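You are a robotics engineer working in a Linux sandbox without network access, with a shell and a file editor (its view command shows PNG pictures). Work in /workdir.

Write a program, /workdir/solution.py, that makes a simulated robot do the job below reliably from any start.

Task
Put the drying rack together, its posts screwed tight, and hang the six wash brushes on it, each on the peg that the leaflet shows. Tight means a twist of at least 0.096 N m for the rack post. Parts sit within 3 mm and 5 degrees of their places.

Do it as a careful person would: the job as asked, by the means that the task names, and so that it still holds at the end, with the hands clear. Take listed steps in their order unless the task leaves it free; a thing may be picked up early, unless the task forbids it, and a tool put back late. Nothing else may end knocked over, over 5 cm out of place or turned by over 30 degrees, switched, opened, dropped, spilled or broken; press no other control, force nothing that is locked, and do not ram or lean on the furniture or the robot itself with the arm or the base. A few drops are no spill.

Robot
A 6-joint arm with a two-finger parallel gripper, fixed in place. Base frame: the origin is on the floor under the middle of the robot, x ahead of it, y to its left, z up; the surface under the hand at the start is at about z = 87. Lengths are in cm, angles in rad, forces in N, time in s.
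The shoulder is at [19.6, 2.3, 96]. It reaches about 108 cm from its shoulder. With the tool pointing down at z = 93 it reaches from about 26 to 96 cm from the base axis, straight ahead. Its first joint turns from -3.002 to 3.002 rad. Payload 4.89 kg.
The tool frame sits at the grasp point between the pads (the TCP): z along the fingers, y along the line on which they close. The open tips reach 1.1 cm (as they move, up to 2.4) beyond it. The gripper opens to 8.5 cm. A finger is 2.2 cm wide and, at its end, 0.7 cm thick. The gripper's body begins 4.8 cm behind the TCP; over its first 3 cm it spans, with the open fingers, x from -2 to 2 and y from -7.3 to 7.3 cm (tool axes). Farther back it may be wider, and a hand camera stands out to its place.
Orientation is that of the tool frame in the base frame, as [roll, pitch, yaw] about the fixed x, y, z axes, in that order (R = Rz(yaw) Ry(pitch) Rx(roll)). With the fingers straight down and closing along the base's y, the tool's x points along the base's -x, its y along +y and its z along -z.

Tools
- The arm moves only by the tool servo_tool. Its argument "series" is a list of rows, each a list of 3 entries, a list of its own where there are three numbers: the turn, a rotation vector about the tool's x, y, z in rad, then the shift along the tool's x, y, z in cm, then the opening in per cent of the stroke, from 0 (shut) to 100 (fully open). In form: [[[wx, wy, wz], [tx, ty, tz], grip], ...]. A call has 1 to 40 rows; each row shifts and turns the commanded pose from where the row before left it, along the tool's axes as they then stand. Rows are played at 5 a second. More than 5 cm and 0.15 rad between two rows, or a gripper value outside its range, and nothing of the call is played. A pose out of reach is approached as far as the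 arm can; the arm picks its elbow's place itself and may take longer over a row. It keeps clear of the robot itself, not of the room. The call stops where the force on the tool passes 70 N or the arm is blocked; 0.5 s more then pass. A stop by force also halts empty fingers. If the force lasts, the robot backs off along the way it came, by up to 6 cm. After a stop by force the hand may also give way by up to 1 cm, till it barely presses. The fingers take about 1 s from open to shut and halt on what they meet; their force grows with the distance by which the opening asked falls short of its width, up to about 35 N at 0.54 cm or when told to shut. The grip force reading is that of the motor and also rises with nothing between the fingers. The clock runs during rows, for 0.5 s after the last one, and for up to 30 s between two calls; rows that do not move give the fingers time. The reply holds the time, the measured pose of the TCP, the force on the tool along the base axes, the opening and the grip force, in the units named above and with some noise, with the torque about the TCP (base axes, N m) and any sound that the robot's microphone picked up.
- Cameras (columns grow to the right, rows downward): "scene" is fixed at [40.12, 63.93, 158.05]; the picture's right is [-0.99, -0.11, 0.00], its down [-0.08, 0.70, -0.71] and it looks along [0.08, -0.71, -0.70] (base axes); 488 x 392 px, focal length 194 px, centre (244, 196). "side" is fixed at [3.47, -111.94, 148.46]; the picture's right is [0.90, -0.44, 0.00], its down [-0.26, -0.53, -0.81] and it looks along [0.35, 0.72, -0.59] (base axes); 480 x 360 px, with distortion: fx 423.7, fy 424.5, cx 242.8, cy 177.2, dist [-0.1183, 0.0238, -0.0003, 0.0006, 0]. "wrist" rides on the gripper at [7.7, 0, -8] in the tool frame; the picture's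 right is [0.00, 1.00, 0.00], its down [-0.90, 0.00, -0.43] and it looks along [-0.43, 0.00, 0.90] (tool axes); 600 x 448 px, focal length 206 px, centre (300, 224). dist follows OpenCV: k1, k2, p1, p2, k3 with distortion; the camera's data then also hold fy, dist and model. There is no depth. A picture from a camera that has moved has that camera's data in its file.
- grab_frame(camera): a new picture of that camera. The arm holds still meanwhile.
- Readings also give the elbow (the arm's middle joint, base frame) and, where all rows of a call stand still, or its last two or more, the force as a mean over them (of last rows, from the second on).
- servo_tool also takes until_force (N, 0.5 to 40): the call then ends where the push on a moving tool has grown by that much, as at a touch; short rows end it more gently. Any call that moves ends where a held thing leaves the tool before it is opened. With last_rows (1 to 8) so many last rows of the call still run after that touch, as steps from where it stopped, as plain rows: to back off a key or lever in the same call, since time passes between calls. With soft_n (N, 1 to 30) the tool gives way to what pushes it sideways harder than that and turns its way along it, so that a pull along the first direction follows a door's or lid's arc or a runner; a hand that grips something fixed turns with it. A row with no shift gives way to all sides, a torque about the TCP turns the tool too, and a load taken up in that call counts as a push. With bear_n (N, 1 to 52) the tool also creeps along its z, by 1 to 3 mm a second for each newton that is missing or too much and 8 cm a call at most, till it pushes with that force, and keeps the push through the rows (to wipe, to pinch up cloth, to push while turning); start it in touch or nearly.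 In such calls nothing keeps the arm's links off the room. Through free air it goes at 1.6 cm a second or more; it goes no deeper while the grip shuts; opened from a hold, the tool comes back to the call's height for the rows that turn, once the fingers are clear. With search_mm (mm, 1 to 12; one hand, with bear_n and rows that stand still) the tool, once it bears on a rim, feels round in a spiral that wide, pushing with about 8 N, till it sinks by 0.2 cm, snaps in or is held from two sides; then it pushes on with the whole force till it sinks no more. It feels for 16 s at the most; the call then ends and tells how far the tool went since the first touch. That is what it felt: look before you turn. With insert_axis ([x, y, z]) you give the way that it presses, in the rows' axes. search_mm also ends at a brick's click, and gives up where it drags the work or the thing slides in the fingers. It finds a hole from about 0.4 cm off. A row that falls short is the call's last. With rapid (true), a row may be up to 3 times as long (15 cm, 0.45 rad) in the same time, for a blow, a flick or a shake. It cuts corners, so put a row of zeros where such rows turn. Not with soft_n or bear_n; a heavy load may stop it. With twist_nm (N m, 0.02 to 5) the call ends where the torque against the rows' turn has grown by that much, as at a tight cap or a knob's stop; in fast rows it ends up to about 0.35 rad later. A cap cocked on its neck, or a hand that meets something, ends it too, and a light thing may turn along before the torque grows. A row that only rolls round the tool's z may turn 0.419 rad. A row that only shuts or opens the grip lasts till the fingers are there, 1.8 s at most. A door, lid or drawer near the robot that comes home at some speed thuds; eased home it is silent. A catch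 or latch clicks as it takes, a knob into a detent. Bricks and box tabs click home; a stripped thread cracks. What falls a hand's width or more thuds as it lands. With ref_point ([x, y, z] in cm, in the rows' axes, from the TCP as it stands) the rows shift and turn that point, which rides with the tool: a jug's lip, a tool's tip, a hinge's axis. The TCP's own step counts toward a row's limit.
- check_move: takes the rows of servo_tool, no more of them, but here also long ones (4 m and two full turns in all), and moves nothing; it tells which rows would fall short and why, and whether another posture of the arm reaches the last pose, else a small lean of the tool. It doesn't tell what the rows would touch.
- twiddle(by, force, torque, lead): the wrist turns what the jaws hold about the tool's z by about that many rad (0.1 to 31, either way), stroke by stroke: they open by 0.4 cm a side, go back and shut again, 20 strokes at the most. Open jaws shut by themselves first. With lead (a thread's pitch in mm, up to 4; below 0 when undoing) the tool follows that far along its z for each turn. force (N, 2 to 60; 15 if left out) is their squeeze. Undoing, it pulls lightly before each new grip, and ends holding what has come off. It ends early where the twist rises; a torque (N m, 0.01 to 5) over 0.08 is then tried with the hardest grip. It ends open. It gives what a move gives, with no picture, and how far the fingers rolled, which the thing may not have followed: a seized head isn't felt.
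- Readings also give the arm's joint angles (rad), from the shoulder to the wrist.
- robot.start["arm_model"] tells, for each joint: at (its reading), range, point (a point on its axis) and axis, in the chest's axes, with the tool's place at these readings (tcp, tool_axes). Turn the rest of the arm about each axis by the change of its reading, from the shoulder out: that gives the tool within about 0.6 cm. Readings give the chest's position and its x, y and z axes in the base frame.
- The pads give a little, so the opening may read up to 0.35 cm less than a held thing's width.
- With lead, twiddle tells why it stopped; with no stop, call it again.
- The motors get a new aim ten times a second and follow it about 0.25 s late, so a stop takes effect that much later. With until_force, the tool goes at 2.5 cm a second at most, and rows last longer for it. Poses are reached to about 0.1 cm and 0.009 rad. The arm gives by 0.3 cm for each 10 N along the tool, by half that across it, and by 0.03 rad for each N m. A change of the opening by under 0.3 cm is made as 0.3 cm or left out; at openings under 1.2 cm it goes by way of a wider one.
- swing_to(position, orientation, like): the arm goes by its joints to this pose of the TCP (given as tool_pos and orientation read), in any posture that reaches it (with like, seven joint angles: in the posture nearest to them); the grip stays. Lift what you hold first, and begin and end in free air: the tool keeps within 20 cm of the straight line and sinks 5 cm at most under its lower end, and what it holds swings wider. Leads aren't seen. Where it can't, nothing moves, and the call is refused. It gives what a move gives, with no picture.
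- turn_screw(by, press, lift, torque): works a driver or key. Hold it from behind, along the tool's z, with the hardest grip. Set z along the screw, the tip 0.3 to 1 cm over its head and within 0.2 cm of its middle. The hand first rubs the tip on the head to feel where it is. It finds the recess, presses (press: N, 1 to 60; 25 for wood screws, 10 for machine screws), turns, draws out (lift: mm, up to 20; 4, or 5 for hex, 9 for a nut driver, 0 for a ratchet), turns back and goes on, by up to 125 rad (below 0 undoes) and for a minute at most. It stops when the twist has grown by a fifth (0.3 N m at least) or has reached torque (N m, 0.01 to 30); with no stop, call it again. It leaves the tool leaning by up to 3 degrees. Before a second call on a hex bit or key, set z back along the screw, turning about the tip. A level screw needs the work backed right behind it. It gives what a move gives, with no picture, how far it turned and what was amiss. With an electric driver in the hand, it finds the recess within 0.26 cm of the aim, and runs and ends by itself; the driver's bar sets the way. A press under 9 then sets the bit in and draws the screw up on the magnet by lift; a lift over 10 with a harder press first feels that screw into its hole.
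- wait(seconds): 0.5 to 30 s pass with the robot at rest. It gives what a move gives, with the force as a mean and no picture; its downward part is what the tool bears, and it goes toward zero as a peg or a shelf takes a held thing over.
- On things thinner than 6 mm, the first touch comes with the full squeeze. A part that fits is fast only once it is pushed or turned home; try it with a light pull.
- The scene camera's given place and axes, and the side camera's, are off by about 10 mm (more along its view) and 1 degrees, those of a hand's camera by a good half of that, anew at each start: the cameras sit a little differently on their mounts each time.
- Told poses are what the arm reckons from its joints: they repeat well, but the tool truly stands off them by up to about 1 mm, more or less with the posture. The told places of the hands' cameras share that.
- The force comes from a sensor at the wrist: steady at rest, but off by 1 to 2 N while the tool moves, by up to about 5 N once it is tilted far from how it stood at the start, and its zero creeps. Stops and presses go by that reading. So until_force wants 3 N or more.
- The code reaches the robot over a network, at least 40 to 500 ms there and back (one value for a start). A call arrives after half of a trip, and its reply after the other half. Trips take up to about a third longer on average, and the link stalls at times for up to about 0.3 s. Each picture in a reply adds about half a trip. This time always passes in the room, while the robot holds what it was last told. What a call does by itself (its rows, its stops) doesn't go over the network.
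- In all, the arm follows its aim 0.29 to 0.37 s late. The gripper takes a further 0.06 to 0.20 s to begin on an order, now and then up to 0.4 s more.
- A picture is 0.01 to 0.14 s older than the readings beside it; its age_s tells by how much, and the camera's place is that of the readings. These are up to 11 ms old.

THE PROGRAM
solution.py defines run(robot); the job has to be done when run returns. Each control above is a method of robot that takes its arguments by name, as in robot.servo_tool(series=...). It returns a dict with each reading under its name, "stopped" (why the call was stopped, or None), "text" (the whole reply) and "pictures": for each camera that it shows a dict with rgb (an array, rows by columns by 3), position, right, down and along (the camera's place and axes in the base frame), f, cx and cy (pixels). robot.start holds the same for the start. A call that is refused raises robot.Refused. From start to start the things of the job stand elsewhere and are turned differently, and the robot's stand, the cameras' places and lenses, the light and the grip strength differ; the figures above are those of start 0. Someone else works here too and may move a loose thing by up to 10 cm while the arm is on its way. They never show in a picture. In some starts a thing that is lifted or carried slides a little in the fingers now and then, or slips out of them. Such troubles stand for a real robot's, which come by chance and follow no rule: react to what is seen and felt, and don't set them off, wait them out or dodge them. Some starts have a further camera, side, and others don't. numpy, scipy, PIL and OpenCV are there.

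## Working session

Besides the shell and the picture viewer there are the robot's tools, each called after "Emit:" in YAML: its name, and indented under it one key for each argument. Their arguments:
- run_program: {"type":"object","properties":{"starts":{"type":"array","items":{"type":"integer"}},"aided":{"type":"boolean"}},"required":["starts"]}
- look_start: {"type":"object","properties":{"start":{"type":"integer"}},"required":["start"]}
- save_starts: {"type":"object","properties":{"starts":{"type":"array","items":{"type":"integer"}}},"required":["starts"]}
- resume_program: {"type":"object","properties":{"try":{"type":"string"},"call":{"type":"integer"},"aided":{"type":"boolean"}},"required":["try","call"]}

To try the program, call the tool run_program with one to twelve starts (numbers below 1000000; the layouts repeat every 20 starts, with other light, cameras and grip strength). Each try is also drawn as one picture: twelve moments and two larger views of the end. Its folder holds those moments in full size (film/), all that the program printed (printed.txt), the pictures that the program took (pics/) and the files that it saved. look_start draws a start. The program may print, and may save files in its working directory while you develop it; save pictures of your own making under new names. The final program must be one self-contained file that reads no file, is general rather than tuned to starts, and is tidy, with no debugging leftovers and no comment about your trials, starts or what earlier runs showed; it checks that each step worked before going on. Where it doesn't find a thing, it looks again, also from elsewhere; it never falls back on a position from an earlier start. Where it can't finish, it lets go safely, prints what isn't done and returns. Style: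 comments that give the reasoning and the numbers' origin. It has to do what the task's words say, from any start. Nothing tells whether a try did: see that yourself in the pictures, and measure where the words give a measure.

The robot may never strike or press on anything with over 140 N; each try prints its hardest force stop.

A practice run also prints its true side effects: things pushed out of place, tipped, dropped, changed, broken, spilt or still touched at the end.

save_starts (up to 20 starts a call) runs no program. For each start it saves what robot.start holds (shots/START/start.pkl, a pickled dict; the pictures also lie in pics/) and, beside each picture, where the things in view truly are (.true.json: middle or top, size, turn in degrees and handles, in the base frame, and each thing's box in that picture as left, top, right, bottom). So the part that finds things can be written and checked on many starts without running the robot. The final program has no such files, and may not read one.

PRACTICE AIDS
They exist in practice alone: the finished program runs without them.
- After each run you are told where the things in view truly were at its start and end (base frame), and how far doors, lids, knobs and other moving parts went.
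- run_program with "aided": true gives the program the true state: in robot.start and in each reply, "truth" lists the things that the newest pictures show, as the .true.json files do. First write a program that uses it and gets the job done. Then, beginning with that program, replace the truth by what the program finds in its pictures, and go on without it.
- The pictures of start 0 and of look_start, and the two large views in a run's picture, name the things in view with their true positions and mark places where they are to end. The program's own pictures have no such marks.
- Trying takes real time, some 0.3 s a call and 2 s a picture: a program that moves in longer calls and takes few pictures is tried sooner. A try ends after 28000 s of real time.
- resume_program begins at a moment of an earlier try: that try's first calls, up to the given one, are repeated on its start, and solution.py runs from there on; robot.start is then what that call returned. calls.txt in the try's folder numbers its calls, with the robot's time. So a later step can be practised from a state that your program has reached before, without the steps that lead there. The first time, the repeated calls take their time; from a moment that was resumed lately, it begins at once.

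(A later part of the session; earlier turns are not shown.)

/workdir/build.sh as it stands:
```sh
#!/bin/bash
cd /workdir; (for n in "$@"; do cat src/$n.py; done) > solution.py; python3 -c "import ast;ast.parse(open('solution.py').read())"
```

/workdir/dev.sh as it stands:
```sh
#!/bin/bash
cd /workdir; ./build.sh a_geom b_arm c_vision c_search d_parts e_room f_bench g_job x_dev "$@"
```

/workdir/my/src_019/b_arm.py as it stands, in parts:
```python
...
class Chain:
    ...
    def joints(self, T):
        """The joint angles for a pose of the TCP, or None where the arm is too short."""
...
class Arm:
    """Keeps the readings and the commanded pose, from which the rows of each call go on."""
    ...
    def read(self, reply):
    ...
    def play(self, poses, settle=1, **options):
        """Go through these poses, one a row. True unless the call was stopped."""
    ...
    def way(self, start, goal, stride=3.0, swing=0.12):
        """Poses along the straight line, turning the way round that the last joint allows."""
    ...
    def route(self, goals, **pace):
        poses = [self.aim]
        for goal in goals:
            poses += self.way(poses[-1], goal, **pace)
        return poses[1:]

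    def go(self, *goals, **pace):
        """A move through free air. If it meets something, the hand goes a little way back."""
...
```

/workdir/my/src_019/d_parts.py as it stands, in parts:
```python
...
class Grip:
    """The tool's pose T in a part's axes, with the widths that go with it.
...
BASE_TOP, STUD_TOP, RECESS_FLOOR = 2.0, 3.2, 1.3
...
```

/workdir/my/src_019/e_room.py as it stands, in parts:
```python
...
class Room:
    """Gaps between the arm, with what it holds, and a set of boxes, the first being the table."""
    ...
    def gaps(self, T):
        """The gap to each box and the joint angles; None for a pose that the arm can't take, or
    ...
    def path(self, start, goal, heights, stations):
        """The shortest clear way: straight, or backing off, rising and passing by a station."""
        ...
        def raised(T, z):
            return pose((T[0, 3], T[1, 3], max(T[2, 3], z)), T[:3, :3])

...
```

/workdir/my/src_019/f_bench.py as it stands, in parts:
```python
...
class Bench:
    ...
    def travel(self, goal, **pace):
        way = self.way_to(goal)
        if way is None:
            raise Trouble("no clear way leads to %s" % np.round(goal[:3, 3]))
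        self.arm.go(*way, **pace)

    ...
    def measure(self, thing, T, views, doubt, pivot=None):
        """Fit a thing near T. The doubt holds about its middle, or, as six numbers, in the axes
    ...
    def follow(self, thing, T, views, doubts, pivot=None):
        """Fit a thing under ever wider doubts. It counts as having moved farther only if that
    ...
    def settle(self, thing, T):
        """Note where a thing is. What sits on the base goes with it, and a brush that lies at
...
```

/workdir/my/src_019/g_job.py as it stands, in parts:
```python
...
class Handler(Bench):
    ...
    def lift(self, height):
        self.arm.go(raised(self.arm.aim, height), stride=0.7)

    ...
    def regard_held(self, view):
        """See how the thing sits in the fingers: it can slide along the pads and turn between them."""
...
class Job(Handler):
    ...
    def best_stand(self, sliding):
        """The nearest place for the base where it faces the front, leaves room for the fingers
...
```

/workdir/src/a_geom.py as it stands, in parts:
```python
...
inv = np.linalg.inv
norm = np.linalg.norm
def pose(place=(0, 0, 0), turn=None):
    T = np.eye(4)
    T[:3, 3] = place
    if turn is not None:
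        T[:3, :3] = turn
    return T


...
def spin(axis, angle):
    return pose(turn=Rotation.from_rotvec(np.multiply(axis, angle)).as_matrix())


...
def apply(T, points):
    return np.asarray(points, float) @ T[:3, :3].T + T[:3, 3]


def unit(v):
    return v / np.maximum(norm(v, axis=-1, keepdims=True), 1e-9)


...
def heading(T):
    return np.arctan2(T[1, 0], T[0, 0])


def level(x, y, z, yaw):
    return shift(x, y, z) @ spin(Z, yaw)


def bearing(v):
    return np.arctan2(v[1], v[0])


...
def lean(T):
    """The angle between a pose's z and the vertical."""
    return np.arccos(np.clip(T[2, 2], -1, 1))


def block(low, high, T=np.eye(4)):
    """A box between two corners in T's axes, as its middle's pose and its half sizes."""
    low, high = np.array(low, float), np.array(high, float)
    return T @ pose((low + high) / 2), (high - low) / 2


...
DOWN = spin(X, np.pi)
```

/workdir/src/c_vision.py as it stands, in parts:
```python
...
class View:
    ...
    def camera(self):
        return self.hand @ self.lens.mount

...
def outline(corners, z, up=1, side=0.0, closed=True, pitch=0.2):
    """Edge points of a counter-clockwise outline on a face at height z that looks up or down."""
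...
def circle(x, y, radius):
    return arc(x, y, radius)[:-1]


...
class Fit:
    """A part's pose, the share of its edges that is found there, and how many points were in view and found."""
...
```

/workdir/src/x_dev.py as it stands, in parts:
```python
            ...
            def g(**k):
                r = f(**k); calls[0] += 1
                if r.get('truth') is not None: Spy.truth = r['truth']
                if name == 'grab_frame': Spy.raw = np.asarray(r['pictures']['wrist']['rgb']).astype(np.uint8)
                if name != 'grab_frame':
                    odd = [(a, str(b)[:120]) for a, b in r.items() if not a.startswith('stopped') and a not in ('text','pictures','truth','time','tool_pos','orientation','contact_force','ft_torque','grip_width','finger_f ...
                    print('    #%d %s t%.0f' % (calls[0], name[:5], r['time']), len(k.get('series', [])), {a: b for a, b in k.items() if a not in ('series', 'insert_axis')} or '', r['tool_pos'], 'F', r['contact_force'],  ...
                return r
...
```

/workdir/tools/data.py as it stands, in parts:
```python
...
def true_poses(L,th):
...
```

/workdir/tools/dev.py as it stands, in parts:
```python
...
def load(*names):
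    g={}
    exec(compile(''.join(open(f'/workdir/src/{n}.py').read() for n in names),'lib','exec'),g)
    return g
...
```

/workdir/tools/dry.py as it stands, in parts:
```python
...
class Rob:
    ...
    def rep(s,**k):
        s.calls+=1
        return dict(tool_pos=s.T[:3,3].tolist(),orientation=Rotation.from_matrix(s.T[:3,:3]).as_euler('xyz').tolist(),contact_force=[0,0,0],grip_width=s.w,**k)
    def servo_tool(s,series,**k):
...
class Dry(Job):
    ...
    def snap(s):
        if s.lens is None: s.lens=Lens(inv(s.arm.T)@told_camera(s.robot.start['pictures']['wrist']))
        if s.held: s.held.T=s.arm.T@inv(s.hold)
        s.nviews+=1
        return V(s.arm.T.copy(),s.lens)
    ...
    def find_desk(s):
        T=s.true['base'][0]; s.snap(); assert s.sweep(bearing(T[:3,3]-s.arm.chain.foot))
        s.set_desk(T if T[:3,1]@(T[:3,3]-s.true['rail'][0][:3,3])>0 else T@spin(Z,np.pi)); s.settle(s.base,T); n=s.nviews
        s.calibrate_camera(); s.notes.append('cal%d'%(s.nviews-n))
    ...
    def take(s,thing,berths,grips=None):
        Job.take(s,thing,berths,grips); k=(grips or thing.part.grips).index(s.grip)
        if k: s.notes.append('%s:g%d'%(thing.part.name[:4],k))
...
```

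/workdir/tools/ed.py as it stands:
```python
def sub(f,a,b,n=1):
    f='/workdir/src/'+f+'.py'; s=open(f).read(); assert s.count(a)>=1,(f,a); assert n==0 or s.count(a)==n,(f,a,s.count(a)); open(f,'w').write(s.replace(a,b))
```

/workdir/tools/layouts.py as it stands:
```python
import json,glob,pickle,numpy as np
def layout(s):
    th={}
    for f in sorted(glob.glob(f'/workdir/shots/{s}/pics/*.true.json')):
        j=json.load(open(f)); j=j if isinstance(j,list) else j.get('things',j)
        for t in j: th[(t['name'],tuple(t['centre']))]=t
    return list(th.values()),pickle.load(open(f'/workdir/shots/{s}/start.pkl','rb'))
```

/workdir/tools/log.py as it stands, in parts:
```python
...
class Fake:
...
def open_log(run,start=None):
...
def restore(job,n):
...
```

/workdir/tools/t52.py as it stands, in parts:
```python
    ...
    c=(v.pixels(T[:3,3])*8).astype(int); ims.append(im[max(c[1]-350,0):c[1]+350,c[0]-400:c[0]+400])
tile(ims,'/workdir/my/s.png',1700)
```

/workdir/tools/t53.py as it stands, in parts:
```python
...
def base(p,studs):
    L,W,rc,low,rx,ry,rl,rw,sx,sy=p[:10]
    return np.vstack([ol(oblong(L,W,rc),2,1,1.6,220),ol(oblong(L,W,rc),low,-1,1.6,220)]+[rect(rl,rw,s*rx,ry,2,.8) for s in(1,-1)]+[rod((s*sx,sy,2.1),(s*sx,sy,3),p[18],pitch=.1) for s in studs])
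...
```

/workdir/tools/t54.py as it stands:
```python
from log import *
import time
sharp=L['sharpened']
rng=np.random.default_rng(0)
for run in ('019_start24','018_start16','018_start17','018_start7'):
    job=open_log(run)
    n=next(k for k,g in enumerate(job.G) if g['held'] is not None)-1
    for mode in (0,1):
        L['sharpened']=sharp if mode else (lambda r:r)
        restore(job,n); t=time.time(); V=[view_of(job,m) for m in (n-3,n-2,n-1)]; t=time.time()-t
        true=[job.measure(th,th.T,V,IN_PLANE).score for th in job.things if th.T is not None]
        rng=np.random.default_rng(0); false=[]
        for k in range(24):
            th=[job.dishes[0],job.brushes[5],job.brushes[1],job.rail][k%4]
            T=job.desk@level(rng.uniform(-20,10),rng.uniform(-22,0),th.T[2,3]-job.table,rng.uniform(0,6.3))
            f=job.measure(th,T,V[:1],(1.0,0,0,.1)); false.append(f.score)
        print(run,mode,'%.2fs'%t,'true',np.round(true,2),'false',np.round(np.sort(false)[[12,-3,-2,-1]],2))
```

```bash
cd /workdir/tools; sed -i "s/for run in (.*/for run in ('018_start14','018_start4','018_start19','019_start0'):/" t54.py; python3 t54.py
```

```text
018_start14 0 0.02s true [0.88 0.73 0.7  0.87 0.79 0.77 0.78 0.76 0.76 0.79 0.75 0.77 0.7 ] false [0.24 0.32 0.41 0.52]
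018_start14 1 0.16s true [0.88 0.73 0.7  0.87 0.79 0.77 0.78 0.76 0.76 0.79 0.75 0.77 0.7 ] false [0.24 0.32 0.41 0.52]
018_start4 0 0.02s true [0.84 0.68 0.68 0.82 0.68 0.66 0.68 0.78 0.75 0.78 0.72 0.75 0.71] false [0.16 0.28 0.31 0.31]
018_start4 1 0.16s true [0.88 0.71 0.73 0.82 0.76 0.74 0.73 0.79 0.77 0.8  0.73 0.78 0.75] false [0.22 0.32 0.37 0.37]
018_start19 0 0.02s true [0.4  0.72 0.7  0.63 0.72 0.64 0.74 0.77 0.85 0.71 0.82 0.63 0.85] false [0.22 0.32 0.32 0.35]
018_start19 1 0.16s true [0.44 0.73 0.73 0.64 0.74 0.65 0.75 0.78 0.87 0.73 0.83 0.65 0.86] false [0.24 0.34 0.35 0.37]
019_start0 0 0.02s true [0.83 0.82 0.77 0.77 0.77 0.8  0.67 0.58 0.   0.74 0.   0.73 0.  ] false [0.2  0.29 0.3  0.44]
019_start0 1 0.16s true [0.84 0.82 0.78 0.77 0.79 0.82 0.69 0.55 0.   0.75 0.   0.74 0.  ] false [0.23 0.3  0.32 0.44]
```

```bash
cd /workdir/tools; cat > t55.py <<'EOF'
from log import *
for run in ('019_start24','019_start0','019_start4','019_start20','018_start17','018_start7','018_start14'):
    job=open_log(run)
    ns=[k for k,g in enumerate(job.G) if g['held']==6 and g['state'][1][2] is not None]
    for n in ns[:4]:
        v=restore(job,n); b=job.base; T=level(*b.T[:2,3],job.table,heading(b.T)); out=[]
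        for d in ((.08,0,0,.006),(.08,0,.003,.006),(.08,.03,.006,.006),(.1,.1,.012,.006)):
            f=job.measure(b,T,[v],d); top=apply(inv(T),apply(f.T,(0,2.4,20.8)))-(0,2.4,20.8)
            out.append('%.2f n%d %s'%(f.score,f.count,top.round(2)))
        print(run,n,*out,sep=' | ')
EOF
python3 t55.py
```

```text
019_start24 | 54 | 0.56 n223 [ 0.08  0.08 -0.  ] | 0.63 n229 [ 0.09  0.17 -0.01] | 0.69 n235 [ 0.1   0.29 -0.04] | 0.68 n235 [ 0.1   0.31 -0.08]
019_start24 | 60 | 0.51 n269 [ 0.14  0.08 -0.  ] | 0.56 n272 [ 0.15  0.13 -0.01] | 0.56 n272 [ 0.14  0.14 -0.  ] | 0.57 n273 [0.15 0.14 0.05]
019_start24 | 61 | 0.67 n522 [ 0.05  0.12 -0.  ] | 0.69 n521 [ 0.08  0.15 -0.01] | 0.69 n521 [ 0.08  0.16 -0.02] | 0.69 n521 [ 0.08  0.16 -0.02]
019_start24 | 62 | 0.53 n207 [-0.01  0.05 -0.  ] | 0.67 n207 [ 0.06  0.13 -0.01] | 0.68 n208 [ 0.08  0.15 -0.02] | 0.68 n210 [ 0.14  0.18 -0.07]
019_start0 | 43 | 0.60 n182 [ 0.02  0.02 -0.  ] | 0.62 n184 [ 0.02  0.08 -0.01] | 0.67 n192 [ 0.04  0.16 -0.02] | 0.68 n194 [ 0.03  0.19 -0.06]
019_start0 | 44 | 0.94 n71 [-0.01  0.    0.  ] | 0.94 n71 [-0.01  0.    0.  ] | 0.94 n71 [ 0.  0. -0.] | 0.94 n71 [ 0.05 -0.   -0.01]
019_start4 | 20 | 0.62 n230 [ 0.07  0.06 -0.  ] | 0.66 n235 [ 0.06  0.12 -0.01] | 0.73 n247 [ 0.02  0.28 -0.04] | 0.74 n248 [ 0.04  0.29 -0.09]
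019_start4 | 21 | 0.98 n66 [-0.    0.02  0.  ] | 0.98 n66 [-0.    0.02  0.  ] | 0.98 n66 [-0.01  0.01 -0.  ] | 0.98 n66 [-0.03  0.01 -0.  ]
019_start20 | 20 | 0.61 n215 [ 0.07  0.04 -0.  ] | 0.72 n222 [ 0.05  0.15 -0.01] | 0.73 n226 [ 0.04  0.19 -0.03] | 0.74 n226 [ 0.04  0.2  -0.05]
019_start20 | 21 | 0.96 n65 [ 0.   -0.02 -0.  ] | 0.96 n65 [ 0.   -0.02 -0.  ] | 0.96 n65 [ 0.   -0.02  0.  ] | 0.96 n65 [ 0.01 -0.01  0.01]
018_start17 | 30 | 0.61 n235 [ 0.09  0.05 -0.  ] | 0.75 n247 [ 0.12  0.19 -0.02] | 0.76 n247 [ 0.12  0.2  -0.03] | 0.76 n247 [ 0.12  0.21 -0.05]
018_start17 | 31 | 0.97 n61 [-0.   -0.03 -0.  ] | 0.97 n61 [-0.   -0.03 -0.  ] | 0.97 n61 [-0.   -0.02  0.  ] | 0.97 n61 [-0.   -0.02  0.01]
018_start7 | 29 | 0.68 n193 [ 0.01  0.01 -0.  ] | 0.75 n207 [ 0.05  0.13 -0.02] | 0.76 n207 [ 0.05  0.16 -0.03] | 0.77 n208 [ 0.05  0.17 -0.04]
018_start7 | 30 | 0.98 n61 [0. 0. 0.] | 0.98 n61 [0. 0. 0.] | 0.98 n61 [-0.  0. -0.] | 0.98 n61 [-0.03  0.   -0.  ]
018_start14 | 28 | 0.68 n201 [ 0.02 -0.05 -0.  ] | 0.71 n203 [ 0.02 -0.01 -0.01] | 0.71 n203 [ 0.02  0.   -0.01] | 0.74 n212 [0.02 0.12 0.06]
018_start14 | 29 | 0.98 n74 [0.02 0.02 0.  ] | 0.98 n74 [0.02 0.02 0.  ] | 0.98 n74 [ 0.01  0.02 -0.  ] | 0.98 n74 [-0.    0.01 -0.  ]
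```

```bash
cd /workdir/runs; for r in 018_start17 018_start7 018_start14 019_start0 019_start4 019_start20 019_start24; do echo "--- $r"; awk '/^== rail/{p=1} /^== red/{p=0} /^\.\.\./{p=0} p' $r/printed.txt | grep -E "offset|until_force': 9" | cut -c1-170 | tail -5; done
```

```text
--- 018_start17
      offset [0.041 0.021 2.811]
      offset [0.041 0.021 2.811]
      offset [0.041 0.021 2.811]
    #129 servo t470 18 {'until_force': 9.0} [28.52, -69.76, 108.6] F [-0.4, 0.2, 8.5] w 2.41  
      offset [ 0.041 -0.001  0.01 ]
--- 018_start7
      offset [-0.032  0.05   2.824]
      offset [-0.032  0.05   2.824]
      offset [-0.032  0.05   2.824]
    #128 servo t499 18 {'until_force': 9.0} [47.67, -64.29, 108.44] F [0.3, -0.2, 0.9] w 2.39 stopped in row 18: the force on the tool changed by as much as was ask 
      offset [0.001 0.02  0.004]
--- 018_start14
      offset [-0.072 -0.009  2.776]
      offset [0.05  0.01  2.736]
      offset [ 0.06  -0.001  2.816]
    #125 servo t484 18 {'until_force': 9.0} [48.03, -63.3, 108.55] F [0.7, -0.4, 0.8] w 2.39 stopped in row 18: the force on the tool changed by as much as was ask 
      offset [ 0.013 -0.007 -0.054]
--- 019_start0
      offset [ 0.074 -0.011  2.833]
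      offset [-0.026 -0.02   2.813]
      offset [-0.026 -0.02   2.813]
    #150 servo t517 18 {'until_force': 9.0} [48.86, -61.84, 108.55] F [0.8, -0.6, 8.1] w 2.41  
      offset [0.014 0.06  0.073]
--- 019_start4
      offset [-0.016 -0.038  2.75 ]
      offset [-0.016 -0.038  2.75 ]
      offset [-0.016 -0.038  2.75 ]
    #89 servo t402 18 {'until_force': 9.0} [49.9, -57.91, 108.75] F [-0.3, 0.0, 0.3] w 2.4 stopped in row 18: the force on the tool changed by as much as was ask 
      offset [0.018 0.029 0.06 ]
--- 019_start20
      offset [-0.054  0.023  2.872]
      offset [ 0.066 -0.018  2.852]
      offset [-0.033  0.043  2.742]
    #84 servo t400 18 {'until_force': 9.0} [48.95, -61.99, 108.56] F [0.3, 0.3, 0.5] w 2.4 stopped in row 18: the force on the tool changed by as much as was ask 
      offset [-0.016  0.045  0.032]
--- 019_start24
      offset [ 0.013 -0.041  2.743]
      offset [0.052 0.066 2.823]
      offset [ 0.045 -0.024  2.803]
    #250 servo t832 18 {'until_force': 9.0} [49.75, -57.21, 108.56] F [0.5, -1.0, 0.7] w 2.4 stopped in row 18: the force on the tool changed by as much as was ask 
      offset [0.035 0.038 0.125]
```

```bash
cd /workdir/tools; cat > t56.py <<'EOF'
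from log import *
import os,json
from layouts import layout
from data import true_poses
rows=[]
for n in sorted(map(int,os.listdir('../shots'))):
    s=pickle.load(open('../shots/%d/start.pkl'%n,'rb')); arm=Arm(Fake(s)); q=arm.chain.joints(arm.T)
    th,_=layout(n%20); tp=true_poses(L,th); B=tp['base'][0]
    D=B if B[:3,1]@(B[:3,3]-tp['rail'][0][:3,3])>0 else B@spin(Z,np.pi)
    room=Room(arm,[]); g=room.gaps(arm.T)[0]
    f=arm.chain.foot
    sw=lambda a:pose(f)@spin(Z,a)@pose(-f)@arm.T
    rows.append((q[0],n,q[1],arm.T[2,3],norm((arm.T[:3,3]-f)[:2]),bearing(arm.T[:3,3]-f),bearing(B[:3,3]-f),-99 if g is None else g.min(),(inv(D)@arm.T)[:2,3].round(0),(inv(D)@sw(.2))[:2,3].round(0),lean(arm.T@DOWN),f.round(1)))
rows.sort(key=lambda r:r[0])
for r in rows[:16]+rows[-5:]: print('q1 %.2f n%3d q2 %.2f z %.0f r %.0f bear %.2f desk %.2f gap %.1f'%r[:8],*r[8:10],'%.2f'%r[10],r[11])
print(sorted(round(r[3]) for r in rows)); print(sorted(round(r[6],2) for r in rows)[::4])
EOF
python3 t56.py; grep -m3 -B1 -A1 "robot's body" ../runs/019_start25/printed.txt | cut -c1-260;  grep -m2 -B1 -A1 "robot's body" ../runs/019_start5/printed.txt | cut -c1-260
```

```text
q1 -2.06 n 25 q2 0.76 z 109 r 79 bear -1.89 desk -1.04 gap 1.7 [ 22. -59.] [ 22. -43.] 0.00 [ 6.  0. 96.]
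q1 -2.00 n 14 q2 0.16 z 122 r 57 bear -1.77 desk -1.00 gap -0.3 [-14. -51.] [-12. -40.] 0.00 [ 6.  0. 96.]
q1 -1.96 n 13 q2 0.03 z 115 r 52 bear -1.70 desk -0.89 gap 0.7 [  1. -48.] [  1. -38.] 0.00 [ 6.  0. 96.]
q1 -1.96 n 65 q2 0.15 z 119 r 57 bear -1.72 desk -1.04 gap 0.7 [ -0. -47.] [ -2. -35.] 0.00 [ 6.  0. 96.]
q1 -1.95 n237 q2 0.76 z 112 r 79 bear -1.78 desk -1.27 gap 3.4 [ 36. -15.] [24. -4.] 0.00 [ 6.  0. 96.]
q1 -1.95 n209 q2 0.13 z 116 r 56 bear -1.71 desk -1.14 gap 1.1 [ 20. -32.] [ 13. -23.] 0.00 [ 6.  0. 96.]
q1 -1.94 n215 q2 0.77 z 113 r 79 bear -1.77 desk -1.04 gap 3.9 [  1. -54.] [  6. -40.] 0.00 [ 6. -0. 96.]
q1 -1.94 n 15 q2 0.78 z 114 r 79 bear -1.76 desk -1.04 gap 4.3 [  1. -54.] [  6. -39.] 0.00 [ 6. -0. 96.]
q1 -1.93 n225 q2 0.13 z 111 r 56 bear -1.69 desk -1.04 gap 1.4 [ -0. -45.] [ -2. -34.] 0.00 [ 6.  0. 96.]
q1 -1.92 n227 q2 -0.08 z 120 r 47 bear -1.64 desk -1.00 gap 1.4 [-19. -47.] [-20. -37.] 0.00 [ 6. -0. 96.]
q1 -1.87 n201 q2 -0.08 z 120 r 47 bear -1.59 desk -0.97 gap 2.4 [ -8. -38.] [ -9. -29.] 0.00 [ 6.  0. 96.]
q1 -1.86 n  5 q2 -0.09 z 114 r 47 bear -1.57 desk -1.04 gap 2.8 [-10. -40.] [-13. -31.] 0.00 [ 6.  0. 96.]
q1 -1.80 n221 q2 -0.03 z 113 r 50 bear -1.52 desk -0.97 gap 4.2 [ -6. -35.] [ -7. -25.] 0.00 [ 6.  0. 96.]
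q1 -1.78 n 24 q2 0.11 z 112 r 56 bear -1.53 desk -0.95 gap 4.6 [ -6. -39.] [ -7. -28.] 0.00 [ 6.  0. 96.]
q1 -1.67 n213 q2 0.03 z 116 r 52 bear -1.41 desk -0.89 gap 5.8 [  1. -34.] [ -2. -24.] 0.00 [ 6.  0. 96.]
q1 -1.66 n207 q2 0.09 z 114 r 55 bear -1.41 desk -1.00 gap 7.0 [-13. -35.] [-16. -24.] 0.00 [ 6.  0. 96.]
q1 -0.51 n205 q2 0.12 z 116 r 56 bear -0.27 desk -1.04 gap 10.0 [-52.   8.] [-63.   8.] 0.00 [ 6.  0. 96.]
q1 -0.50 n208 q2 -0.01 z 119 r 50 bear -0.23 desk -0.89 gap 9.1 [-42.   4.] [-52.   5.] 0.00 [ 6.  0. 96.]
q1 -0.40 n202 q2 -0.02 z 112 r 50 bear -0.13 desk -0.94 gap 9.3 [-60.  -5.] [-70.  -6.] 0.00 [ 6.  0. 96.]
q1 -0.24 n230 q2 -0.22 z 115 r 42 bear 0.08 desk -0.39 gap 9.8 [-32. -32.] [-40. -34.] 0.00 [ 6.  0. 96.]
q1 0.12 n231 q2 -0.02 z 120 r 50 bear 0.39 desk -0.32 gap 9.0 [-46. -21.] [-56. -25.] 0.00 [ 6.  0. 96.]
[109, 111, 111, 112, 112, 112, 112, 112, 112, 112, 112, 112, 112, 112, 113, 113, 113, 113, 114, 114, 114, 114, 114, 114, 114, 114, 115, 115, 115, 115, 115, 115, 116, 116, 116, 116, 116, 116, 116, 117, 117, 117, 117, 117, 118, 118, 118, 118, 119, 119, 119, 119, 119, 119, 119, 120, 120, 120, 120, 120, 120, 121, 121, 121, 122, 122]
[np.float64(-1.27), np.float64(-1.14), np.float64(-1.13), np.float64(-1.04), np.float64(-1.04), np.float64(-1.04), np.float64(-1.0), np.float64(-1.0), np.float64(-0.99), np.float64(-0.95), np.float64(-0.94), np.float64(-0.94), np.float64(-0.92), np.float64(-0.89), np.float64(-0.89), np.float64(-0.39), np.float64(-0.32)]
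find the desk: the rack's base is nowhere to be seen
    #1 servo t2 6  [-18.61, -75.37, 110.39] F [0.2, 0.4, -0.3] w 8.53  [('out of reach, approached as far as the arm can', "row 2 (row 2: the arm would meet the robot's body; short by 0.8 cm and 0.017 rad)")]
find the desk: the arm did not get through: it fell 3.7 cm short
    #2 servo t3 6  [-18.61, -75.37, 110.39] F [0.1, 0.2, -0.6] w 8.53  [('out of reach, approached as far as the arm can', "row 1 (row 1: the arm would meet the robot's body; short by 1.0 cm and 0.017 rad)")]
find the desk: the arm did not get through: it fell 5.0 cm short
    #3 servo t4 6  [-18.61, -75.37, 110.39] F [0.3, 0.2, -0.7] w 8.53  [('out of reach, approached as far as the arm can', "row 1 (row 1: the arm would meet the robot's body; short by 1.0 cm and 0.017 rad)")]
find the desk: the arm did not get through: it fell 5.0 cm short
== find the desk #0 cpu 0
    #1 servo t3 15  [5.98, -49.45, 117.18] F [0.3, 0.6, -0.8] w 8.52  [('out of reach, approached as far as the arm can', "row 12 (row 12: the arm would meet the robot's body; short by 0.3 cm and 0.105 rad)")]
    #2 view 0
```

```bash
cd /workdir/tools; cat layouts.py | head -30; cat > t57.py <<'EOF'
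from log import *
from layouts import layout
from data import true_poses
import matplotlib; matplotlib.use('Agg'); import matplotlib.pyplot as plt
fig,ax=plt.subplots(4,5,figsize=(20,13))
for n in range(20):
    th,s=layout(n); tp=true_poses(L,th); B=tp['base'][0]
    turned=B[:3,1]@(B[:3,3]-tp['rail'][0][:3,3])<0
    D=B@spin(Z,np.pi) if turned else B
    a=ax.flat[n]; a.set_title('%d %s'%(n,'TURN' if turned else '')); a.set_aspect(1); a.set_xlim(-40,32); a.set_ylim(-32,22)
    for x in th:
        if 'size' not in x or 'centre' not in x: continue
        c,sz=np.array(x['centre']),np.array(x['size'])
        T=inv(D)@level(*c,np.radians(x.get('yaw',0) or 0)); p=apply(T,np.array([(1,1,0),(-1,1,0),(-1,-1,0),(1,-1,0),(1,1,0)])*sz/2)
        a.plot(p[:,0],p[:,1],lw=.8)
        if 'brush' not in x['name'] and n in(5,): a.text(*T[:2,3],x['name'][:10],fontsize=7)
    c=circle(0,-7.7,13); a.plot(c[:,0],c[:,1],'k:')
    f=apply(inv(D),(6,0,87)); a.arrow(0,-10,*unit(f[:2]-(0,-10))*10,color='r',width=.2)
plt.tight_layout(); plt.savefig('/workdir/my/s.png',dpi=85)
EOF
python3 t57.py
```

```text
import json,glob,pickle,numpy as np
def layout(s):
    th={}
    for f in sorted(glob.glob(f'/workdir/shots/{s}/pics/*.true.json')):
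        j=json.load(open(f)); j=j if isinstance(j,list) else j.get('things',j)
        for t in j: th[(t['name'],tuple(t['centre']))]=t
    return list(th.values()),pickle.load(open(f'/workdir/shots/{s}/start.pkl','rb'))Traceback (most recent call last):
  File "/workdir/tools/t57.py", line 4, in <module>
    import matplotlib; matplotlib.use('Agg'); import matplotlib.pyplot as plt
    ^^^^^^^^^^^^^^^^^
ModuleNotFoundError: No module named 'matplotlib'
```

```bash
cd /workdir/tools; cat > t57.py <<'EOF'
from log import *
from layouts import layout
from data import true_poses
ims=[]
for n in range(20):
    th,s=layout(n); tp=true_poses(L,th); B=tp['base'][0]
    turned=B[:3,1]@(B[:3,3]-tp['rail'][0][:3,3])<0
    D=B@spin(Z,np.pi) if turned else B
    im=np.full((300,380,3),255,np.uint8); px=lambda p:np.rint(np.c_[(p[:,0]+42)*5,(26-p[:,1])*5]).astype(np.int32)
    cv2.putText(im,'%d %s'%(n,'TURN' if turned else ''),(5,15),0,.5,(0,0,255),1)
    for x in th:
        if 'size' not in x or 'centre' not in x: continue
        c,sz=np.array(x['centre']),np.array(x['size'])
        T=inv(D)@level(*c,np.radians(x.get('yaw',0) or 0)); p=apply(T,np.array([(1,1,0),(-1,1,0),(-1,-1,0),(1,-1,0),(1,1,0)])*sz/2)
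        cv2.polylines(im,[px(p)],True,(0,0,0),1,cv2.LINE_AA)
        if 'brush' not in x['name'] and n in(5,): cv2.putText(im,x['name'][:10],tuple(map(int,px(T[None,:2,3])[0])),0,.35,(255,0,0),1)
    cv2.polylines(im,[px(circle(0,-7.7,13))],True,(0,160,0),1,cv2.LINE_AA)
    f=apply(inv(D),(6,0,87)); cv2.polylines(im,[px(np.array([(0,0),unit(f[:2])*10]))],False,(0,0,255),2)
    im[0]=im[:,0]=0; ims.append(im)
    if n==5: print([(x['name'],x.get('size')) for x in th if 'brush' not in x['name']])
cv2.imwrite('/workdir/my/s.png',np.vstack([np.hstack(ims[k:k+5]) for k in range(0,20,5)]))
EOF
python3 t57.py
```

```text
[('drying rack base', [24.4, 9.8, 3.2]), ('drip dish', [11.0, 4.0, 1.7]), ('drip dish', [11.0, 4.0, 1.7]), ('peg rail', [23.0, 5.5, 1.6]), ('rack post', [2.0, 2.0, 18.8]), ('rack post', [2.0, 2.0, 18.8])]
```

View /workdir/my/s.png

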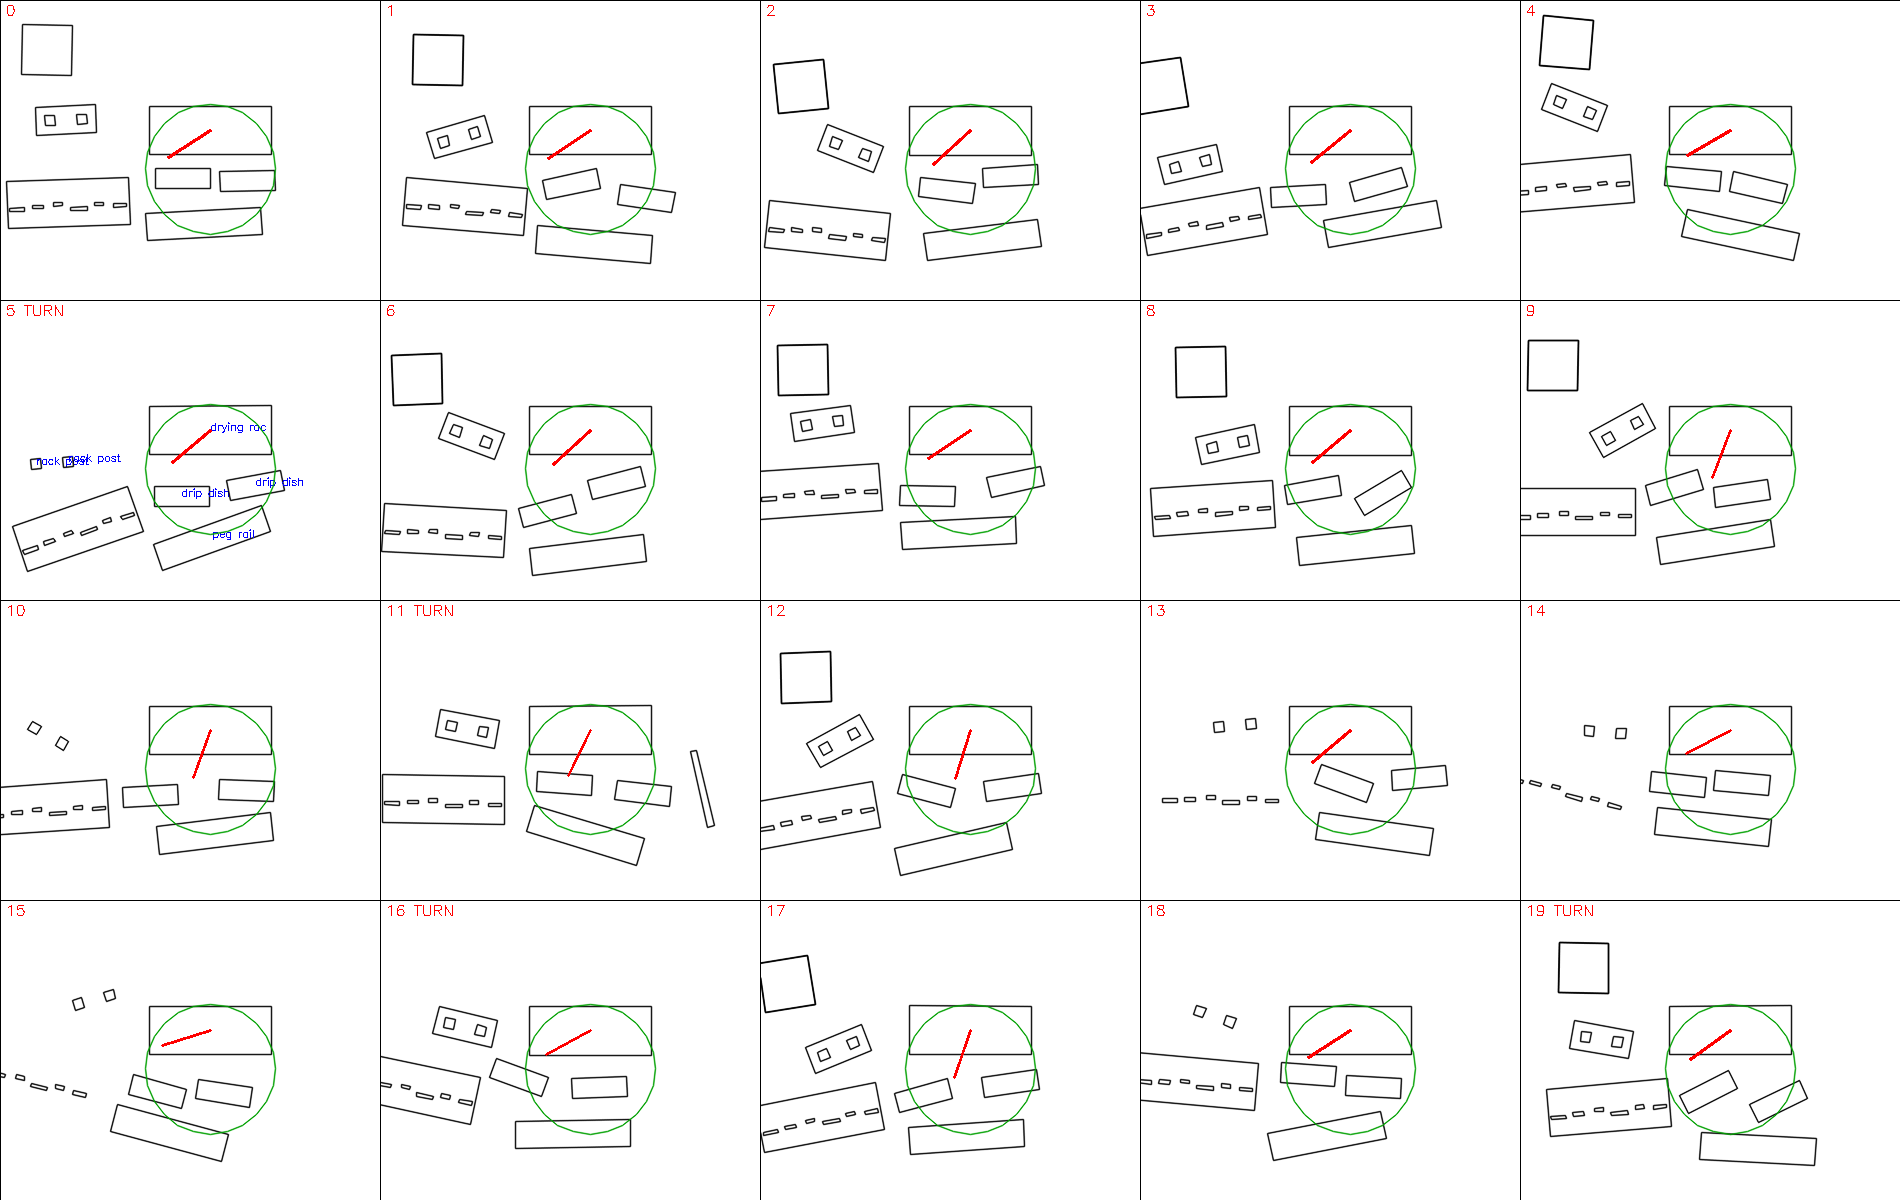

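```bash
cd /workdir/tools; cat > /tmp/e2.py <<'EOF'
import sys; sys.path.insert(0,'/workdir/tools')
from ed import sub
sub('e_room','''# The robot's own camera mast and its head, triangulated in pictures of the scene camera.
MAST = [block((-11.7, -18.9, 80), (-7.7, -14.9, 160)), block((-11, -21, 151), (3, -7, 162))]''',
'''# The robot's own camera mast and its head, triangulated in pictures of the scene camera. The
# mast is 4 cm thick, and the arm refuses to come within 1.5 cm of it.
MAST = [block((-13.2, -20.4, 80), (-6.2, -13.4, 160)), block((-11, -21, 151), (3, -7, 162))]
PAST_MAST = -1.78  # rad: with the first joint over this, the elbow passes beside the mast''')
sub('f_bench','''        foot = self.arm.chain.foot
        first = bearing(self.arm.T[:3, 3] - foot)
''','''        foot, hand = self.arm.chain.foot, self.arm.T
        swing = PAST_MAST - self.arm.reply["joint angles"][0]
        if swing > 0:  # the elbow may be caught behind the mast: the arm has to swing out as it rises
            self.arm.go(pose(foot + Z * max(self.table + 31 - hand[2, 3], 0)) @ spin(Z, swing) @ pose(-foot) @ hand)
        first = bearing(self.arm.T[:3, 3] - foot)
''')
sub('f_bench','''        loose = 0.1 if thing is self.base else 1.0  # the base always lies flat on the table
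''','')
sub('f_bench','''                doubts = [(far, far * loose, 0.1 * far * loose, 0.1 * far) for far in (0.5, 1.2)]
                fits = [self.follow(thing, thing.T, views, doubts)]''','''                fits = [self.follow(thing, thing.T, views, [(far, far, 0.1 * far, 0.1 * far) for far in (0.5, 1.2)])]''')
sub('f_bench','(0.6, 0.8 * loose, 0.1 * loose, 0.05)','(0.6, 0.8, 0.1, 0.05)')
sub('f_bench','(0.5, 0.8 * loose, 0.2 * loose, 0.05)','(0.5, 0.8, 0.2, 0.05)')
sub('f_bench','(0.2, 0.2 * loose, 0.05 * loose, 0.02)','(0.2, 0.2, 0.05, 0.02)')
sub('f_bench','''        if thing is self.base:
            return Fit(level(*found.T[:2, 3], self.table, heading(found.T)))
''','''        if thing is self.base and found.T[2, 3] < self.table + 0.35:  # on a dish it would be 0.65 higher
            return Fit(self.on_table(found.T))
''')
sub('f_bench','''    def inward(self, place):''','''    def on_table(self, T):
        return level(*T[:2, 3], self.table, heading(T))

    def inward(self, place):''')
sub('f_bench','T = level(*found.T[:2, 3], self.table, heading(found.T))','T = self.on_table(found.T)')
sub('g_job','self.settle(base, level(*base.T[:2, 3], self.table, heading(base.T)))','self.settle(base, self.on_table(base.T))')
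sub('g_job','''        if self.held is not base and base.T[:3, 1] @ self.desk[:3, 1] > 0.8:
            return
        goal = self.best_stand(False)
        if not self.held:
            self.take(base, [[raised(goal, 3.7), goal]])
            self.lift(3.7)
        self.travel(raised(goal, 3.7) @ self.hold, stride=1.5, swing=0.08)
        self.arm.feel''','''        if not self.held and base.T[2, 3] < self.table + 0.35 and base.T[:3, 1] @ self.desk[:3, 1] > 0.94:
            return
        goal = self.best_stand(False)
        if not self.held:
            self.take(base, [[raised(goal, CARRY), goal]])
        # It is turned in front of its place, clear of the leaflet, the way round that the wrist
        # allows. It can tip in the fingers, so it is looked at, and levelled, stage by stage.
        start, (x, y, _) = self.on_table(self.arm.T @ inv(self.hold)), apply(self.desk, (0, -7.5, 0))
        yaws = [heading(T @ inv(self.hold)) for T in self.arm.way(start @ self.hold, goal @ self.hold, swing=1.1)]
        for T in [start, *(level(x, y, self.table, yaw) for yaw in [heading(start), *yaws]), goal]:
            for _ in range(2):
                self.arm.go(raised(T, CARRY) @ self.hold, stride=1.0, swing=0.08)
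                self.regard_held(self.snap())
                if lean(base.T) < 0.04:
                    break
        self.arm.go(raised(goal, CARRY) @ self.hold, stride=1.0)
        self.arm.feel''')
sub('g_job','''up to 0.03

''','''up to 0.03
CARRY = 2.6  # cm: the base just passes over the loose parts, and can't tip or fall far

''')
sub('g_job','''            self.arm.go(back, stride=1.0)

    def empty''','''            self.arm.play(self.arm.route([back], stride=1.0))

    def empty''')
sub('d_parts','Grip((-1.2, 0, RECESS_FLOOR + 0.13)','Grip((-0.97, 0, RECESS_FLOOR + 0.12)')
sub('d_parts','''is wider than the gripper opens, so it is held by the wall between its recesses; once the
# dishes are in, their end walls are pinched with it.''','''is wider than the gripper opens, so it is held by the wall between its recesses, as near to its
# middle as the fingers fit; once the dishes are in, their end walls are pinched with it.''')
sub('c_vision','return self.score > 0.5','return self.score > 0.47')
sub('c_vision','they score 0.6 to 0.9','they score 0.5 to 0.9')
sub('d_parts','outline(circle(0, 0, 1.0), 1.4, 0','outline(circle(0, 0, 1.0), 1.3, 0')
EOF
python3 /tmp/e2.py; sed -i "s/return dict(tool_pos=s.T\[:3,3\].tolist()/k['joint angles']=s.chain.joints(s.T); return dict(tool_pos=s.T[:3,3].tolist()/" dry.py; cd ..; ./dev.sh; cd tools; time python3 dry.py 5 11 16 19 3 15
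cat > t58.py <<'EOF'
from log import *
import os
from dry import Rob,Dry
import dry
for n in sorted(map(int,os.listdir('../shots'))):
    s=pickle.load(open('../shots/%d/start.pkl'%n,'rb'))
    if s['joint angles'][0]>-1.7: continue
    r=Rob(s); job=r.job=Dry(r); job.nviews=0; views=[]
    job.sight_base=lambda v,*a: views.append(v) or Fit(None)
    try: dry.Job.find_desk(job)
    except dry.Trouble as t: pass
    room=dry.Room(job.arm,[]); g=[room.gaps(T)[0].min() for T,_,_ in r.poses]
    print(n,'sweeps',len(views),'gaps',np.round(g[:8],1),'min later %.1f'%min(g[8:]))
EOF
python3 t58.py
```

```text
5 rows 1388 cpu 8 short -1.9 cal8 base->[ 0.  -0.5] 0.00 post:g1 gree:g21 whit:g21 bad  near
11 rows 1342 cpu 9 short -1.4 cal8 base->[ 0.  -0.5] 0.00 post:g1 yell:g21 bad  near
16 rows 1584 cpu 19 short -0.8 cal8 base->[-2.  -2.5] -0.10 dish:g9 dish:g16 base->[ -9.  -10.5] 0.00 post:g1 rail:g16 yell:g18 gree:g18 blue:g18 bad  near
19 rows 1459 cpu 10 short -2.7 cal8 base->[-0.  -0.5] 0.00 post:g1 bad  near
3 rows 1239 cpu 7 short -0.7 cal8 dish:g1 base->[-5.  -3.5] -0.00 post:g1 rail:g1 red :g21 gree:g21 whit:g21 blac:g21 bad  near
5 sweeps 5 gaps [2.  2.8 2.8 2.8 2.8 2.6 2.4 2.3] min later 2.0
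13 sweeps 5 gaps [-0.1  0.9  1.9  2.8  2.8  2.9  2.6  2.4] min later 1.4
14 sweeps 5 gaps [-0.9 -0.   0.9  1.8  2.7  2.7  2.8  2.5] min later 0.9multiprocessing.pool.RemoteTraceback: 
"""
Traceback (most recent call last):
  File "/workdir/tools/dry.py", line 75, in one
    with contextlib.redirect_stdout(out): job.work()
                                          ~~~~~~~~^^
  File "lib", line 1846, in work
  File "/workdir/tools/dry.py", line 62, in attempt
    s.step=name; return Job.attempt(s,name,*a)
                        ~~~~~~~~~~~^^^^^^^^^^^
  File "lib", line 1825, in attempt
  File "/workdir/tools/dry.py", line 38, in find_desk
    T=s.true['base'][0]; s.snap(); assert s.sweep(bearing(T[:3,3]-s.arm.chain.foot))
                                          ~~~~~~~^^^^^^^^^^^^^^^^^^^^^^^^^^^^^^^^^^^
AssertionError
"""

The above exception was the direct cause of the following exception:

Traceback (most recent call last):
  File "/workdir/tools/dry.py", line 94, in <module>
    for o in p.imap(one,ns): print(o.rstrip()[:900],flush=True)
             ~~~~~~^^^^^^^^
AssertionError

real	0m29.493s
user	0m48.788s
sys	0m4.464s
Traceback (most recent call last):
  File "/workdir/tools/t58.py", line 12, in <module>
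    room=dry.Room(job.arm,[]); g=[room.gaps(T)[0].min() for T,_,_ in r.poses]
                                  ^^^^^^^^^^^^^^^^^^^
AttributeError: 'NoneType' object has no attribute 'min'
```

```bash
cd /workdir/tools; cat > /tmp/e3.py <<'EOF'
import sys; sys.path.insert(0,'/workdir/tools')
from ed import sub
sub('f_bench','''        foot, hand = self.arm.chain.foot, self.arm.T
        swing = PAST_MAST - self.arm.reply["joint angles"][0]
        if swing > 0:  # the elbow may be caught behind the mast: the arm has to swing out as it rises
            self.arm.go(pose(foot + Z * max(self.table + 31 - hand[2, 3], 0)) @ spin(Z, swing) @ pose(-foot) @ hand)
''','''        foot = self.arm.chain.foot
        swing = PAST_MAST - self.arm.reply["joint angles"][0]
        if swing > 0:  # with its elbow caught behind the mast, the arm can't rise
            self.arm.go(pose(foot) @ spin(Z, swing) @ pose(-foot) @ self.arm.T)
''')
EOF
python3 /tmp/e3.py; python3 t58.py; python3 - <<'EOF'
s=open('dry.py').read()
s=s.replace("T=s.true['base'][0]; s.snap(); assert","T=s.true['base'][0]; s.snap(); f=s.arm.chain.foot; sw=PAST_MAST-s.arm.reply['joint angles'][0]\n        if sw>0: s.arm.go(pose(f)@spin(Z,sw)@pose(-f)@s.arm.T)\n        assert")
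open('dry.py','w').write(s)
EOF
time python3 dry.py
```

```text
5 sweeps 5 gaps [2.  2.8 2.8 2.8 2.7 2.6 2.4 2.3] min later 2.0
13 sweeps 5 gaps [-0.1  0.9  1.9  2.8  2.8  2.8  2.6  2.4] min later 1.4
14 sweeps 5 gaps [-0.9 -0.   0.9  1.8  2.7  2.7  2.8  2.5] min later 0.9
15 sweeps 4 gaps [2.8 3.3 3.9 4.7 5.5 5.5 3.7 3.2] min later 3.8
24 sweeps 5 gaps [2.6 2.5 2.4 2.5 2.2 2.  1.8 1.9] min later 1.1
25 sweeps 4 gaps [0.2 0.5 0.9 1.5 2.3 3.1 4.1 5.1] min later 3.2
65 sweeps 5 gaps [-0.1  0.9  1.9  2.8  2.8  2.7  2.4  2.3] min later 0.9
201 sweeps 5 gaps [1.8 2.8 2.8 2.8 2.7 2.6 2.4 2.3] min later 2.0
209 sweeps 5 gaps [-0.1  0.9  1.9  2.9  2.9  2.6  2.4  2.3] min later 1.0
215 sweeps 4 gaps [2.4 3.  3.6 4.4 5.2 5.2 3.6 3.2] min later 3.8
221 sweeps 5 gaps [2.6 2.6 2.5 2.4 2.4 2.5 2.5 2.3] min later 1.7
225 sweeps 5 gaps [0.6 1.8 2.8 2.8 2.6 2.4 2.2 2.2] min later 0.9
227 sweeps 5 gaps [0.8 1.8 2.7 2.7 2.8 2.8 2.6 2.5] min later 2.0
237 sweeps 4 gaps [2.  2.6 3.3 4.1 5.  5.  3.6 3.2] min later 3.8
0 rows 1147 cpu 3 short -1.7 cal8 post:g1 rail:g1 bad  near
1 rows 1218 cpu 6 short -9.4 cal8 dish:g1 post:g2 gree:g21 bad  near
2 rows 1302 cpu 8 short -0.8 cal8 base->[-3. -8.] 0.00 gree:g21 bad  near
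3 rows 1239 cpu 7 short -0.7 cal8 dish:g1 base->[-5.  -3.5] -0.00 post:g1 rail:g1 red :g21 gree:g21 whit:g21 blac:g21 bad  near
4 rows 1224 cpu 3 short -4.2 cal8 post:g1 bad  near
5 rows 1389 cpu 7 short -1.9 cal8 base->[ 0.  -0.5] 0.00 post:g1 gree:g21 whit:g21 bad  near
6 rows 1170 cpu 3 short 0.4 cal8 bad  near
7 rows 1425 cpu 9 short -0.6 cal8 dish:g1 base->[-3.  -4.5] -0.00 post:g1 gree:g2 gree:g4 bad  near 
   green brush: the green brush has to be taken another way x1
8 rows 1248 cpu 3 short -6.7 cal8 post:g2 rail:g1 bad  near
9 rows 1194 cpu 3 short -8.5 cal8 post:g1 yell:g21 blue:g21 blac:g21 bad  near
10 rows 1216 cpu 3 short 0.1 cal8 post:g1 yell:g21 blue:g21 bad  near
11 rows 1342 cpu 8 short -1.4 cal8 base->[ 0.  -0.5] 0.00 post:g1 yell:g21 bad  near
12 rows 1201 cpu 3 short -3.0 cal8 post:g5 red :g1 yell:g21 bad  near ['lid 1.7 red brush']
13 rows 1247 cpu 4 short -9.9 cal8 post:g1 bad  near
14 rows 1255 cpu 7 short -0.7 cal8 base->[-2.  -1.5] 0.00 post:g1 red :g21 yell:g21 blue:g21 blac:g21 bad  near
15 rows 1191 cpu 3 short -1.5 cal8 dish:g1 rail:g1 bad  near
16 rows 1584 cpu 15 short -0.8 cal8 base->[-2.  -2.5] -0.10 dish:g9 dish:g16 base->[ -9.  -10.5] 0.00 post:g1 rail:g16 yell:g18 gree:g18 blue:g18 bad  near
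17 rows 1192 cpu 3 short -7.5 cal8 yell:g21 blac:g7 bad  near ['lid 0.9 black brush']
18 rows 1199 cpu 3 short -3.4 cal8 dish:g6 post:g1 rail:g1 bad  near
19 rows 1459 cpu 8 short -2.7 cal8 base->[-0.  -0.5] 0.00 post:g1 bad  near
real	0m59.453s
user	1m49.058s
sys	0m1.473s
```

```bash
cd /workdir; ./dev.sh
```

```text
(no output)
```

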